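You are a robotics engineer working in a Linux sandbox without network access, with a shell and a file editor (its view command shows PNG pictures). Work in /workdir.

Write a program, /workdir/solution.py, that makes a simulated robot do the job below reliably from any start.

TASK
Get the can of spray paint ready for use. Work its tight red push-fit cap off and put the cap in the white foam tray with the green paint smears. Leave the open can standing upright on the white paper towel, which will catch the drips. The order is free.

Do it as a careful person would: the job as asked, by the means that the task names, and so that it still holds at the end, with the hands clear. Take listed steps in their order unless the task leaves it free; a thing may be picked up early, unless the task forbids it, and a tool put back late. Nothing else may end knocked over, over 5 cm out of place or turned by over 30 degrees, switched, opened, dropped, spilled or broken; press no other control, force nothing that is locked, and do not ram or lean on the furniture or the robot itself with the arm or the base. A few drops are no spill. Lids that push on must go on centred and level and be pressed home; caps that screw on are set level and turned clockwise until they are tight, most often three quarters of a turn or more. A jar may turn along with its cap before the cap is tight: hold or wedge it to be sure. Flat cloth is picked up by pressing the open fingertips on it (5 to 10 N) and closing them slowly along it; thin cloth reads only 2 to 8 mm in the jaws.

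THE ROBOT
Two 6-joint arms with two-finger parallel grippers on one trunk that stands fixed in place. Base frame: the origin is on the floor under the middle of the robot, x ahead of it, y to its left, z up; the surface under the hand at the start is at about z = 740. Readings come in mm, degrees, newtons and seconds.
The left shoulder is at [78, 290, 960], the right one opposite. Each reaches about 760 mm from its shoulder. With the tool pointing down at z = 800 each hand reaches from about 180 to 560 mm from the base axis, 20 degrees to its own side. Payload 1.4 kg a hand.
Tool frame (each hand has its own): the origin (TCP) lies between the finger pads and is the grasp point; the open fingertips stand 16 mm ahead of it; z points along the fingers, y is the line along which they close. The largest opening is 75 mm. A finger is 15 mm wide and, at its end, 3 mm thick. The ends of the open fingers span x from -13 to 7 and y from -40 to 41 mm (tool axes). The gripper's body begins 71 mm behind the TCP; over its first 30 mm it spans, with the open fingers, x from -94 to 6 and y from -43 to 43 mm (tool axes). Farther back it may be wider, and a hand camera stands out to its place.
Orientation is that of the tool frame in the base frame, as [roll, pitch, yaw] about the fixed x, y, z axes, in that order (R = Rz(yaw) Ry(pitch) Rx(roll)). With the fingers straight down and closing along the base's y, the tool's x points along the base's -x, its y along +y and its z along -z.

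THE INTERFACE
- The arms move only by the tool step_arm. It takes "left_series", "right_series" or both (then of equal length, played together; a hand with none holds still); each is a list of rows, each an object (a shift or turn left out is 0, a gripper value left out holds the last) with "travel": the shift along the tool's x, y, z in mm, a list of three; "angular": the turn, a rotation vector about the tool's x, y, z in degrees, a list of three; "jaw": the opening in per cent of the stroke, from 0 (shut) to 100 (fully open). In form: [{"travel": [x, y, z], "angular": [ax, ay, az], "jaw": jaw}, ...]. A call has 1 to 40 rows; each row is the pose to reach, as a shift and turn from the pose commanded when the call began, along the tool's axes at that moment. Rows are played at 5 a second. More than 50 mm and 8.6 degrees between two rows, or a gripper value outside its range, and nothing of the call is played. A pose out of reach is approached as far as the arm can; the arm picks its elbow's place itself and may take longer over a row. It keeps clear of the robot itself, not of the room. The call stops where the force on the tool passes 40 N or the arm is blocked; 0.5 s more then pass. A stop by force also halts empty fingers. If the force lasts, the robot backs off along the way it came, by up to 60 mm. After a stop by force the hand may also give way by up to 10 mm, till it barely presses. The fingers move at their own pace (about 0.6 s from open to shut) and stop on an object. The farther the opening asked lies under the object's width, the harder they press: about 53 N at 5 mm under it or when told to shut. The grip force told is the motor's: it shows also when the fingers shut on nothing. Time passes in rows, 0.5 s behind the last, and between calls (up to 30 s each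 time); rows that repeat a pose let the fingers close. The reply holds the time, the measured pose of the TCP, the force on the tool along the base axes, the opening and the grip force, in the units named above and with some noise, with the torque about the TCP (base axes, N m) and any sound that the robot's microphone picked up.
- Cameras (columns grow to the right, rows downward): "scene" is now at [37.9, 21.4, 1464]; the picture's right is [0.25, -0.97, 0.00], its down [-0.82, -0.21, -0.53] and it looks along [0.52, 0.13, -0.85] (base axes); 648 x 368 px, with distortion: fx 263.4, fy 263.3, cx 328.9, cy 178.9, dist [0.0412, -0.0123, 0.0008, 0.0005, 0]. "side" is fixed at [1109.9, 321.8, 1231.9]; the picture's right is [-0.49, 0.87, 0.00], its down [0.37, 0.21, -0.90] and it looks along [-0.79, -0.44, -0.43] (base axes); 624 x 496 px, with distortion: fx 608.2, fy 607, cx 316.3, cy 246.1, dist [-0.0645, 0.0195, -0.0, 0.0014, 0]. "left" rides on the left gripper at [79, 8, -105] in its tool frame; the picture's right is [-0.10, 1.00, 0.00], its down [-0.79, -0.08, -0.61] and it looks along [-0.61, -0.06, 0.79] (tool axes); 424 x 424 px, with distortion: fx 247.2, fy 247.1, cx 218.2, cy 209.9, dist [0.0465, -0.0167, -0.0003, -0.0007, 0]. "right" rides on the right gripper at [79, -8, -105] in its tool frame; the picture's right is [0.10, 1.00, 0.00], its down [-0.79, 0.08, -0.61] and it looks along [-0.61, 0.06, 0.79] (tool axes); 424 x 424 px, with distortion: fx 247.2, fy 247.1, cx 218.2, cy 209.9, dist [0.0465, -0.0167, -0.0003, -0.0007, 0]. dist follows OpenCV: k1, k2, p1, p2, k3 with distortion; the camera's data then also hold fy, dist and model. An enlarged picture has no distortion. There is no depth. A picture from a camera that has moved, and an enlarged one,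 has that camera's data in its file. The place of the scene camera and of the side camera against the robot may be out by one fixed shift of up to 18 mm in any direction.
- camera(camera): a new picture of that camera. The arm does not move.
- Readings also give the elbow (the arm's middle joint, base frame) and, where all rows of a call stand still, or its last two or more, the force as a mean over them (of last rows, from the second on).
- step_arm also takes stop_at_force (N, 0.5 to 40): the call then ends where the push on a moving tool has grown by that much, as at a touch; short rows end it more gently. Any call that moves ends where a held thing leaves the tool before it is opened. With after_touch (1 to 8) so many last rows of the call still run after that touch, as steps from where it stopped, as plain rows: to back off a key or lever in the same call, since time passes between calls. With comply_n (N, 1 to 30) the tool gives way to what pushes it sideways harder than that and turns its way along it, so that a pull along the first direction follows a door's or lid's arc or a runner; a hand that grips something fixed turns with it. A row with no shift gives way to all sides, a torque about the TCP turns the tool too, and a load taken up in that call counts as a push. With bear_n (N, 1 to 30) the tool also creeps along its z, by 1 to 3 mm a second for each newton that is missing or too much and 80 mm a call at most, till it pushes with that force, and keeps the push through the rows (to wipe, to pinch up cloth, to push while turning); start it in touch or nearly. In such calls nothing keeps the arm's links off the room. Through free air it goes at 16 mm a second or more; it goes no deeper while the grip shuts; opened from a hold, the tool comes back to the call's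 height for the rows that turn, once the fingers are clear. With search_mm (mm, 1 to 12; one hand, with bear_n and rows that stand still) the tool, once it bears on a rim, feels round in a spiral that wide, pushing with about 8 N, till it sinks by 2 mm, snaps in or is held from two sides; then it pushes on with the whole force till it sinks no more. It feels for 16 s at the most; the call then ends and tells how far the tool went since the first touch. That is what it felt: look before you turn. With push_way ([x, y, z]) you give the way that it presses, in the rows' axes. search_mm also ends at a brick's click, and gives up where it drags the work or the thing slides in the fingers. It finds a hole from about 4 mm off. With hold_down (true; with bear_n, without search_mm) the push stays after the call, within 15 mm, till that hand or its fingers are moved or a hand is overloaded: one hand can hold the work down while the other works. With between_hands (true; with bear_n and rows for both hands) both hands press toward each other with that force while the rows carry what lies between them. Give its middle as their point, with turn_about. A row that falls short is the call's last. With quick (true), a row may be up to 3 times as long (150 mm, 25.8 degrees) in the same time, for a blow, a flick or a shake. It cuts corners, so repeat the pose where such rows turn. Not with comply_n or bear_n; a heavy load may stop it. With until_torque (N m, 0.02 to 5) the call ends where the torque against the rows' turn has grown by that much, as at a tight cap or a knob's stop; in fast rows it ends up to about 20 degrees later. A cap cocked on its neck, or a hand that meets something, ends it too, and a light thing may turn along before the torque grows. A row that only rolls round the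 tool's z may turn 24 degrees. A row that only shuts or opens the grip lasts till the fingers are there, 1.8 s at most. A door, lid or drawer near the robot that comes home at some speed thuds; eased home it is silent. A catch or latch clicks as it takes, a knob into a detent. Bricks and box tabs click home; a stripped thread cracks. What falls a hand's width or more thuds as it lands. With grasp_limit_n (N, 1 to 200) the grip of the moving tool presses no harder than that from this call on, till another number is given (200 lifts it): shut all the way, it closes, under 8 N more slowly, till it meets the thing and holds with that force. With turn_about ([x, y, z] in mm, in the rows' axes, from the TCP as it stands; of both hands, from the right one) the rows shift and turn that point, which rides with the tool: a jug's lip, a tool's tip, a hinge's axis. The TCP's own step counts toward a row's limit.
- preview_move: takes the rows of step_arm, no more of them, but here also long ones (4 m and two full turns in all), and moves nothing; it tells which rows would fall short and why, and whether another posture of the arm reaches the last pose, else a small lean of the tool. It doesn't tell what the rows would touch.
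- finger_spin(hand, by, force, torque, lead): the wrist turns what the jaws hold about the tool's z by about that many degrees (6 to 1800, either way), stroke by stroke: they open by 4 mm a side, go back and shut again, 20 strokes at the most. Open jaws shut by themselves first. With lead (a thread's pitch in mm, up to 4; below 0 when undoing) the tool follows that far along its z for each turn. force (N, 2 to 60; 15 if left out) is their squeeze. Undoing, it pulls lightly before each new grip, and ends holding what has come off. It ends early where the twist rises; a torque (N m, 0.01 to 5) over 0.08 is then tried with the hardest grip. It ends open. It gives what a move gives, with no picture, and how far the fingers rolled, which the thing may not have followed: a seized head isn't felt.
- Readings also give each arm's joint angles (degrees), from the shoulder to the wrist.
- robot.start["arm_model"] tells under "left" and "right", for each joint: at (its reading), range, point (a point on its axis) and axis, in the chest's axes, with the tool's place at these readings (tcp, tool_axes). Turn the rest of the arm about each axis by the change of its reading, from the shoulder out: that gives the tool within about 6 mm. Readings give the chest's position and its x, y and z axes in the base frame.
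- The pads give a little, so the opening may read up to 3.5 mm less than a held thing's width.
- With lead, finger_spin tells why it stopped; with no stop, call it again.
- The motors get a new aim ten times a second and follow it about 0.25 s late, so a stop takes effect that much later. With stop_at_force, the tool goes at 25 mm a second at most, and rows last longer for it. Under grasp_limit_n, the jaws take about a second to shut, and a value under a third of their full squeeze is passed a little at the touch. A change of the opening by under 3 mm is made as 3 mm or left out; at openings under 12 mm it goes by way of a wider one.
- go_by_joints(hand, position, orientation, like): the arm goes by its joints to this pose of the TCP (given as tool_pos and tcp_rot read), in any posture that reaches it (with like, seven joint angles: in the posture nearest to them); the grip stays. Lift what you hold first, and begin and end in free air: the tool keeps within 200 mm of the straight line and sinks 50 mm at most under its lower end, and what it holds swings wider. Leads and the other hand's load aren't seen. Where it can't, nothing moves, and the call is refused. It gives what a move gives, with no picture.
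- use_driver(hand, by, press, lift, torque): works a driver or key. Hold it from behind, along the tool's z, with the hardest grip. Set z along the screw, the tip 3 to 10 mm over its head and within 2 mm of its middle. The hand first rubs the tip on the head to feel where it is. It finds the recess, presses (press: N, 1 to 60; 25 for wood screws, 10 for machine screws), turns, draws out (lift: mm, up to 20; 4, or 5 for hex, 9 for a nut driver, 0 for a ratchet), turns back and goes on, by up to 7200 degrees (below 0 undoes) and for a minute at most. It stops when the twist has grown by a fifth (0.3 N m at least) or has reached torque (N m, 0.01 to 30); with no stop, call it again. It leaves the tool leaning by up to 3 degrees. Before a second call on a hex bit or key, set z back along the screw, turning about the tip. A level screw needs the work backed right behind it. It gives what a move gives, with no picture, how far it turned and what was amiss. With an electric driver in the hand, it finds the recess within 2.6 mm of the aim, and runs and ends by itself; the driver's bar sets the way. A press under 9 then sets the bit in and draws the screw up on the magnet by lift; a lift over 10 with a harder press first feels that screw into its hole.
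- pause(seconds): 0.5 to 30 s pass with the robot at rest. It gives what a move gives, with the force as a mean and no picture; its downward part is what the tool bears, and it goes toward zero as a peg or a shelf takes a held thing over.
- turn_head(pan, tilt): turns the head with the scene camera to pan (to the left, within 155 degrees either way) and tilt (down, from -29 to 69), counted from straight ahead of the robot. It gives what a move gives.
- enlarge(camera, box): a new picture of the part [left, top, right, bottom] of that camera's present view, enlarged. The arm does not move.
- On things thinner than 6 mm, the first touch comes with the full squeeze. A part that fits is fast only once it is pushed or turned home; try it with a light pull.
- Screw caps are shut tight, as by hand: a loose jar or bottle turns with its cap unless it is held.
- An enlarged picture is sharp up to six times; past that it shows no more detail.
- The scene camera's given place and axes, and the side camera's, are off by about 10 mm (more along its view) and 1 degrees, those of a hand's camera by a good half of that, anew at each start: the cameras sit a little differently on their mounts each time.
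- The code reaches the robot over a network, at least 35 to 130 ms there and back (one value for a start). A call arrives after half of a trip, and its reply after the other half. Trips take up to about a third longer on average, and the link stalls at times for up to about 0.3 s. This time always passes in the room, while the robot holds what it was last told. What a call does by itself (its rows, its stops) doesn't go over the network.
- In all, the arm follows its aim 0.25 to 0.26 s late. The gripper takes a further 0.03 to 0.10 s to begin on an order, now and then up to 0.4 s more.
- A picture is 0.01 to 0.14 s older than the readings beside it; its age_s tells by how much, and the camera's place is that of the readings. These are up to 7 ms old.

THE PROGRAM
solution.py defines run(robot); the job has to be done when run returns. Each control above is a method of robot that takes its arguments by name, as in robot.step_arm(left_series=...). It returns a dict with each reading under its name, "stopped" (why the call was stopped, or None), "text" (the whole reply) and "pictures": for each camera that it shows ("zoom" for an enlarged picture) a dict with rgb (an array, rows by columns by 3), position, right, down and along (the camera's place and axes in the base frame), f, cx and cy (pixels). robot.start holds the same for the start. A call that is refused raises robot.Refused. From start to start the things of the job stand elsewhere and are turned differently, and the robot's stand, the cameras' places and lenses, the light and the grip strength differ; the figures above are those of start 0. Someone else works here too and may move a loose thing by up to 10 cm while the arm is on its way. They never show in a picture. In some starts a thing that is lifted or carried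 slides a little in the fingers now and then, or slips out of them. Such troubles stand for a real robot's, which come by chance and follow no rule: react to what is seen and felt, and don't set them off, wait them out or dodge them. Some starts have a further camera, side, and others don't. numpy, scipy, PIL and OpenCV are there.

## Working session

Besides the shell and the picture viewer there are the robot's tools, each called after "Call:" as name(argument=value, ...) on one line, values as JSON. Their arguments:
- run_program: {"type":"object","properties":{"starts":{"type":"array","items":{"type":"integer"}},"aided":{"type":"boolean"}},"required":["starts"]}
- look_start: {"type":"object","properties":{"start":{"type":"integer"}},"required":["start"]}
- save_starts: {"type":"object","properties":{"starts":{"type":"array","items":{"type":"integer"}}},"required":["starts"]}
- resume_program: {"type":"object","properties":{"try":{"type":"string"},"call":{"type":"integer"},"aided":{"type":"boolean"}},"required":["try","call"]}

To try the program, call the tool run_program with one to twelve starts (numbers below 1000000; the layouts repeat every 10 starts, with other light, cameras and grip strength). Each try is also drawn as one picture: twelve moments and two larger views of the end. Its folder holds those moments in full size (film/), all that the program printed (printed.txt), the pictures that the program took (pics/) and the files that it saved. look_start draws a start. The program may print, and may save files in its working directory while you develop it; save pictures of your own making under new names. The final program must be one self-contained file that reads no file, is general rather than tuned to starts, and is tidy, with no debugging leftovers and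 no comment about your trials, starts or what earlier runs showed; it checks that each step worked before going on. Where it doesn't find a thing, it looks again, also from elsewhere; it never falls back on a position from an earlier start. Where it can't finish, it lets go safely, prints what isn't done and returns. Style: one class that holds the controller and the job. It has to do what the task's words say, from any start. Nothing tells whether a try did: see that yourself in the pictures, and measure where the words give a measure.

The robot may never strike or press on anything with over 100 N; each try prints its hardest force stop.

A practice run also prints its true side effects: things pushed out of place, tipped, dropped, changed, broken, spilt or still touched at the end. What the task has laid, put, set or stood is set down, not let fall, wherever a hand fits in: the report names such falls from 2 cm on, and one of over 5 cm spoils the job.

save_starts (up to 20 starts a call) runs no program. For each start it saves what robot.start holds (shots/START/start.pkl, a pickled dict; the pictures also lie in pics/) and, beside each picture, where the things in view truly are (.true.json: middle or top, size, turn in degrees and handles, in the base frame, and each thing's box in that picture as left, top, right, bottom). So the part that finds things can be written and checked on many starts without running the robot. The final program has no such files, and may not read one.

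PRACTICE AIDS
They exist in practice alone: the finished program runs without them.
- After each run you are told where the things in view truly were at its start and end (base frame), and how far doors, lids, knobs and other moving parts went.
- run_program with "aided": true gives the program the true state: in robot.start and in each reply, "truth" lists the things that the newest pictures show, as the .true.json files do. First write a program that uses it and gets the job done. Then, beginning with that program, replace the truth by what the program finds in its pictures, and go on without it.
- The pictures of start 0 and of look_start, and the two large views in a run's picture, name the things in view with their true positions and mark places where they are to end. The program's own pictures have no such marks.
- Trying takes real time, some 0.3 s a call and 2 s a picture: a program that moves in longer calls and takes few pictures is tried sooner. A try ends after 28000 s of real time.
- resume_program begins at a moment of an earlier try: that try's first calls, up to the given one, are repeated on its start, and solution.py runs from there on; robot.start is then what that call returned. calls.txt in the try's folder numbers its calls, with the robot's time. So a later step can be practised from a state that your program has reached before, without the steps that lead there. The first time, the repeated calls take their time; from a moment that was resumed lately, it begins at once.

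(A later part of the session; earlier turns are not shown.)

View /workdir/v/a.png

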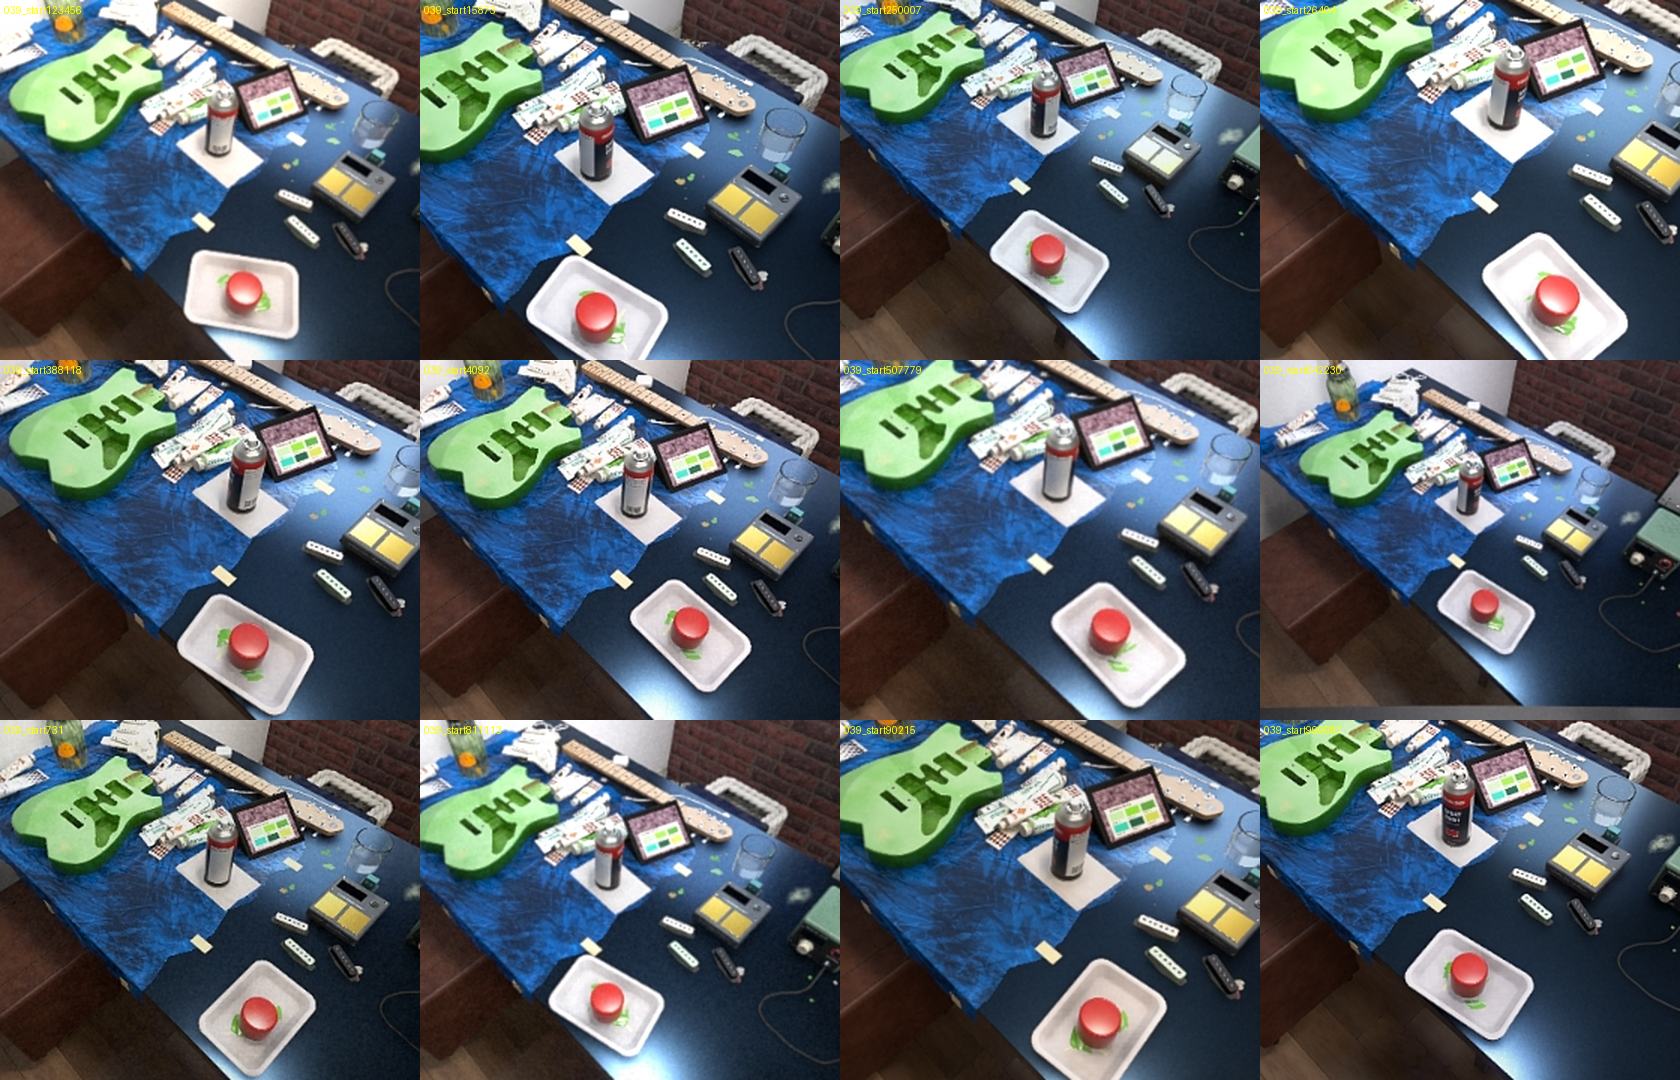

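```bash
cd /workdir && ls -d runs/039_*; ls runs/039_15873 runs/039_15873/film; for s in 15873 250007 811113 999987; do echo == $s; tail -n 12 runs/039_$s/printed.txt; done
```

```text
runs/039_start123456
runs/039_start15873
runs/039_start250007
runs/039_start26404
runs/039_start388118
runs/039_start4092
runs/039_start507779
runs/039_start642230
runs/039_start731
runs/039_start811113
runs/039_start90215
runs/039_start999987
== 15873
== 250007
== 811113
== 999987ls: cannot access 'runs/039_15873': No such file or directory
ls: cannot access 'runs/039_15873/film': No such file or directory
tail: cannot open 'runs/039_15873/printed.txt' for reading: No such file or directory
tail: cannot open 'runs/039_250007/printed.txt' for reading: No such file or directory
tail: cannot open 'runs/039_811113/printed.txt' for reading: No such file or directory
tail: cannot open 'runs/039_999987/printed.txt' for reading: No such file or directory
```

```bash
cd /workdir && for d in runs/039_* runs/038_*; do echo "== $d: $(tr '\n' '|' < $d/printed.txt | cut -c1-400)"; done
```

```text
== runs/039_start123456: Done.|
== runs/039_start15873: Done.|
== runs/039_start250007: Done.|
== runs/039_start26404: Done.|
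== runs/039_start388118: Done.|
== runs/039_start4092: Setback: the can has slid in the right hand|Setback: the can has left the right hand|Done.|
== runs/039_start507779: Done.|
== runs/039_start642230: Done.|
== runs/039_start731: Done.|
== runs/039_start811113: Setback: the can has left the right hand|Done.|
== runs/039_start90215: Done.|
== runs/039_start999987: Setback: the can has left the right hand|Setback: the can has slid in the right hand|Done.|
== runs/038_start100: Done.|
== runs/038_start101: Done.|
== runs/038_start102: Done.|
== runs/038_start103: Done.|
== runs/038_start104: Done.|
== runs/038_start105: Setback: the can has slid in the right hand|Setback: the can has slid in the right hand|Done.|
== runs/038_start106: Done.|
== runs/038_start107: Done.|
== runs/038_start108: Done.|
== runs/038_start109: Setback: the can has slid in the right hand|Done.|
```

```bash
cd /workdir && python3 -m py_compile solution.py && echo compiles; grep -nE "truth|open\(|pickle|imwrite|\.save\(|^class |^def |^import |^from " solution.py; diff solution.py solution_v1.py; wc -l solution.py
```

```text
compiles
2:import cv2
3:import numpy as np
4:from scipy.optimize import least_squares
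5:from scipy.spatial.transform import Rotation
37:def unit(v):
41:def turn(vector):
46:def heading(azimuth):
50:def tool_axes(azimuth, pitch, up=UP):
57:def soft(miss):
62:def grid(*ranges):
68:def sample(image, uv):
77:def azimuth_of(v):
81:def apart(a, b):
86:class SprayCanJob:
537:            if self.sees("can", "tray", "towel") and (self.sees("cap") or self.cap_holder() or not self.can_is_open()):
808:    def can_is_open(self):
831:        elif not (holder or self.can_is_open()):
861:        goals = {"the cap is not seen to be off": self.can_is_open(),
880:def run(robot):
173d172
<         """Tell by the opening whether the hand still holds its thing."""
598d596
<         """Find how the hand camera sits; where the fingers show poorly, roll the hand to another background."""
614d611
<             # The arm can't fold closer to its base than this.
653d649
<         """Compare the label with how it looked at the grip, to tell how far the can has slid down."""
737d732
<         """Take the can from the side and stand it on a place."""
784d778
<         """Pick up a cap that stands outside the tray, and put it in."""
794d787
<         """Set the held cap down in the tray, passing high over the can if that is near the way."""
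881 solution.py
```

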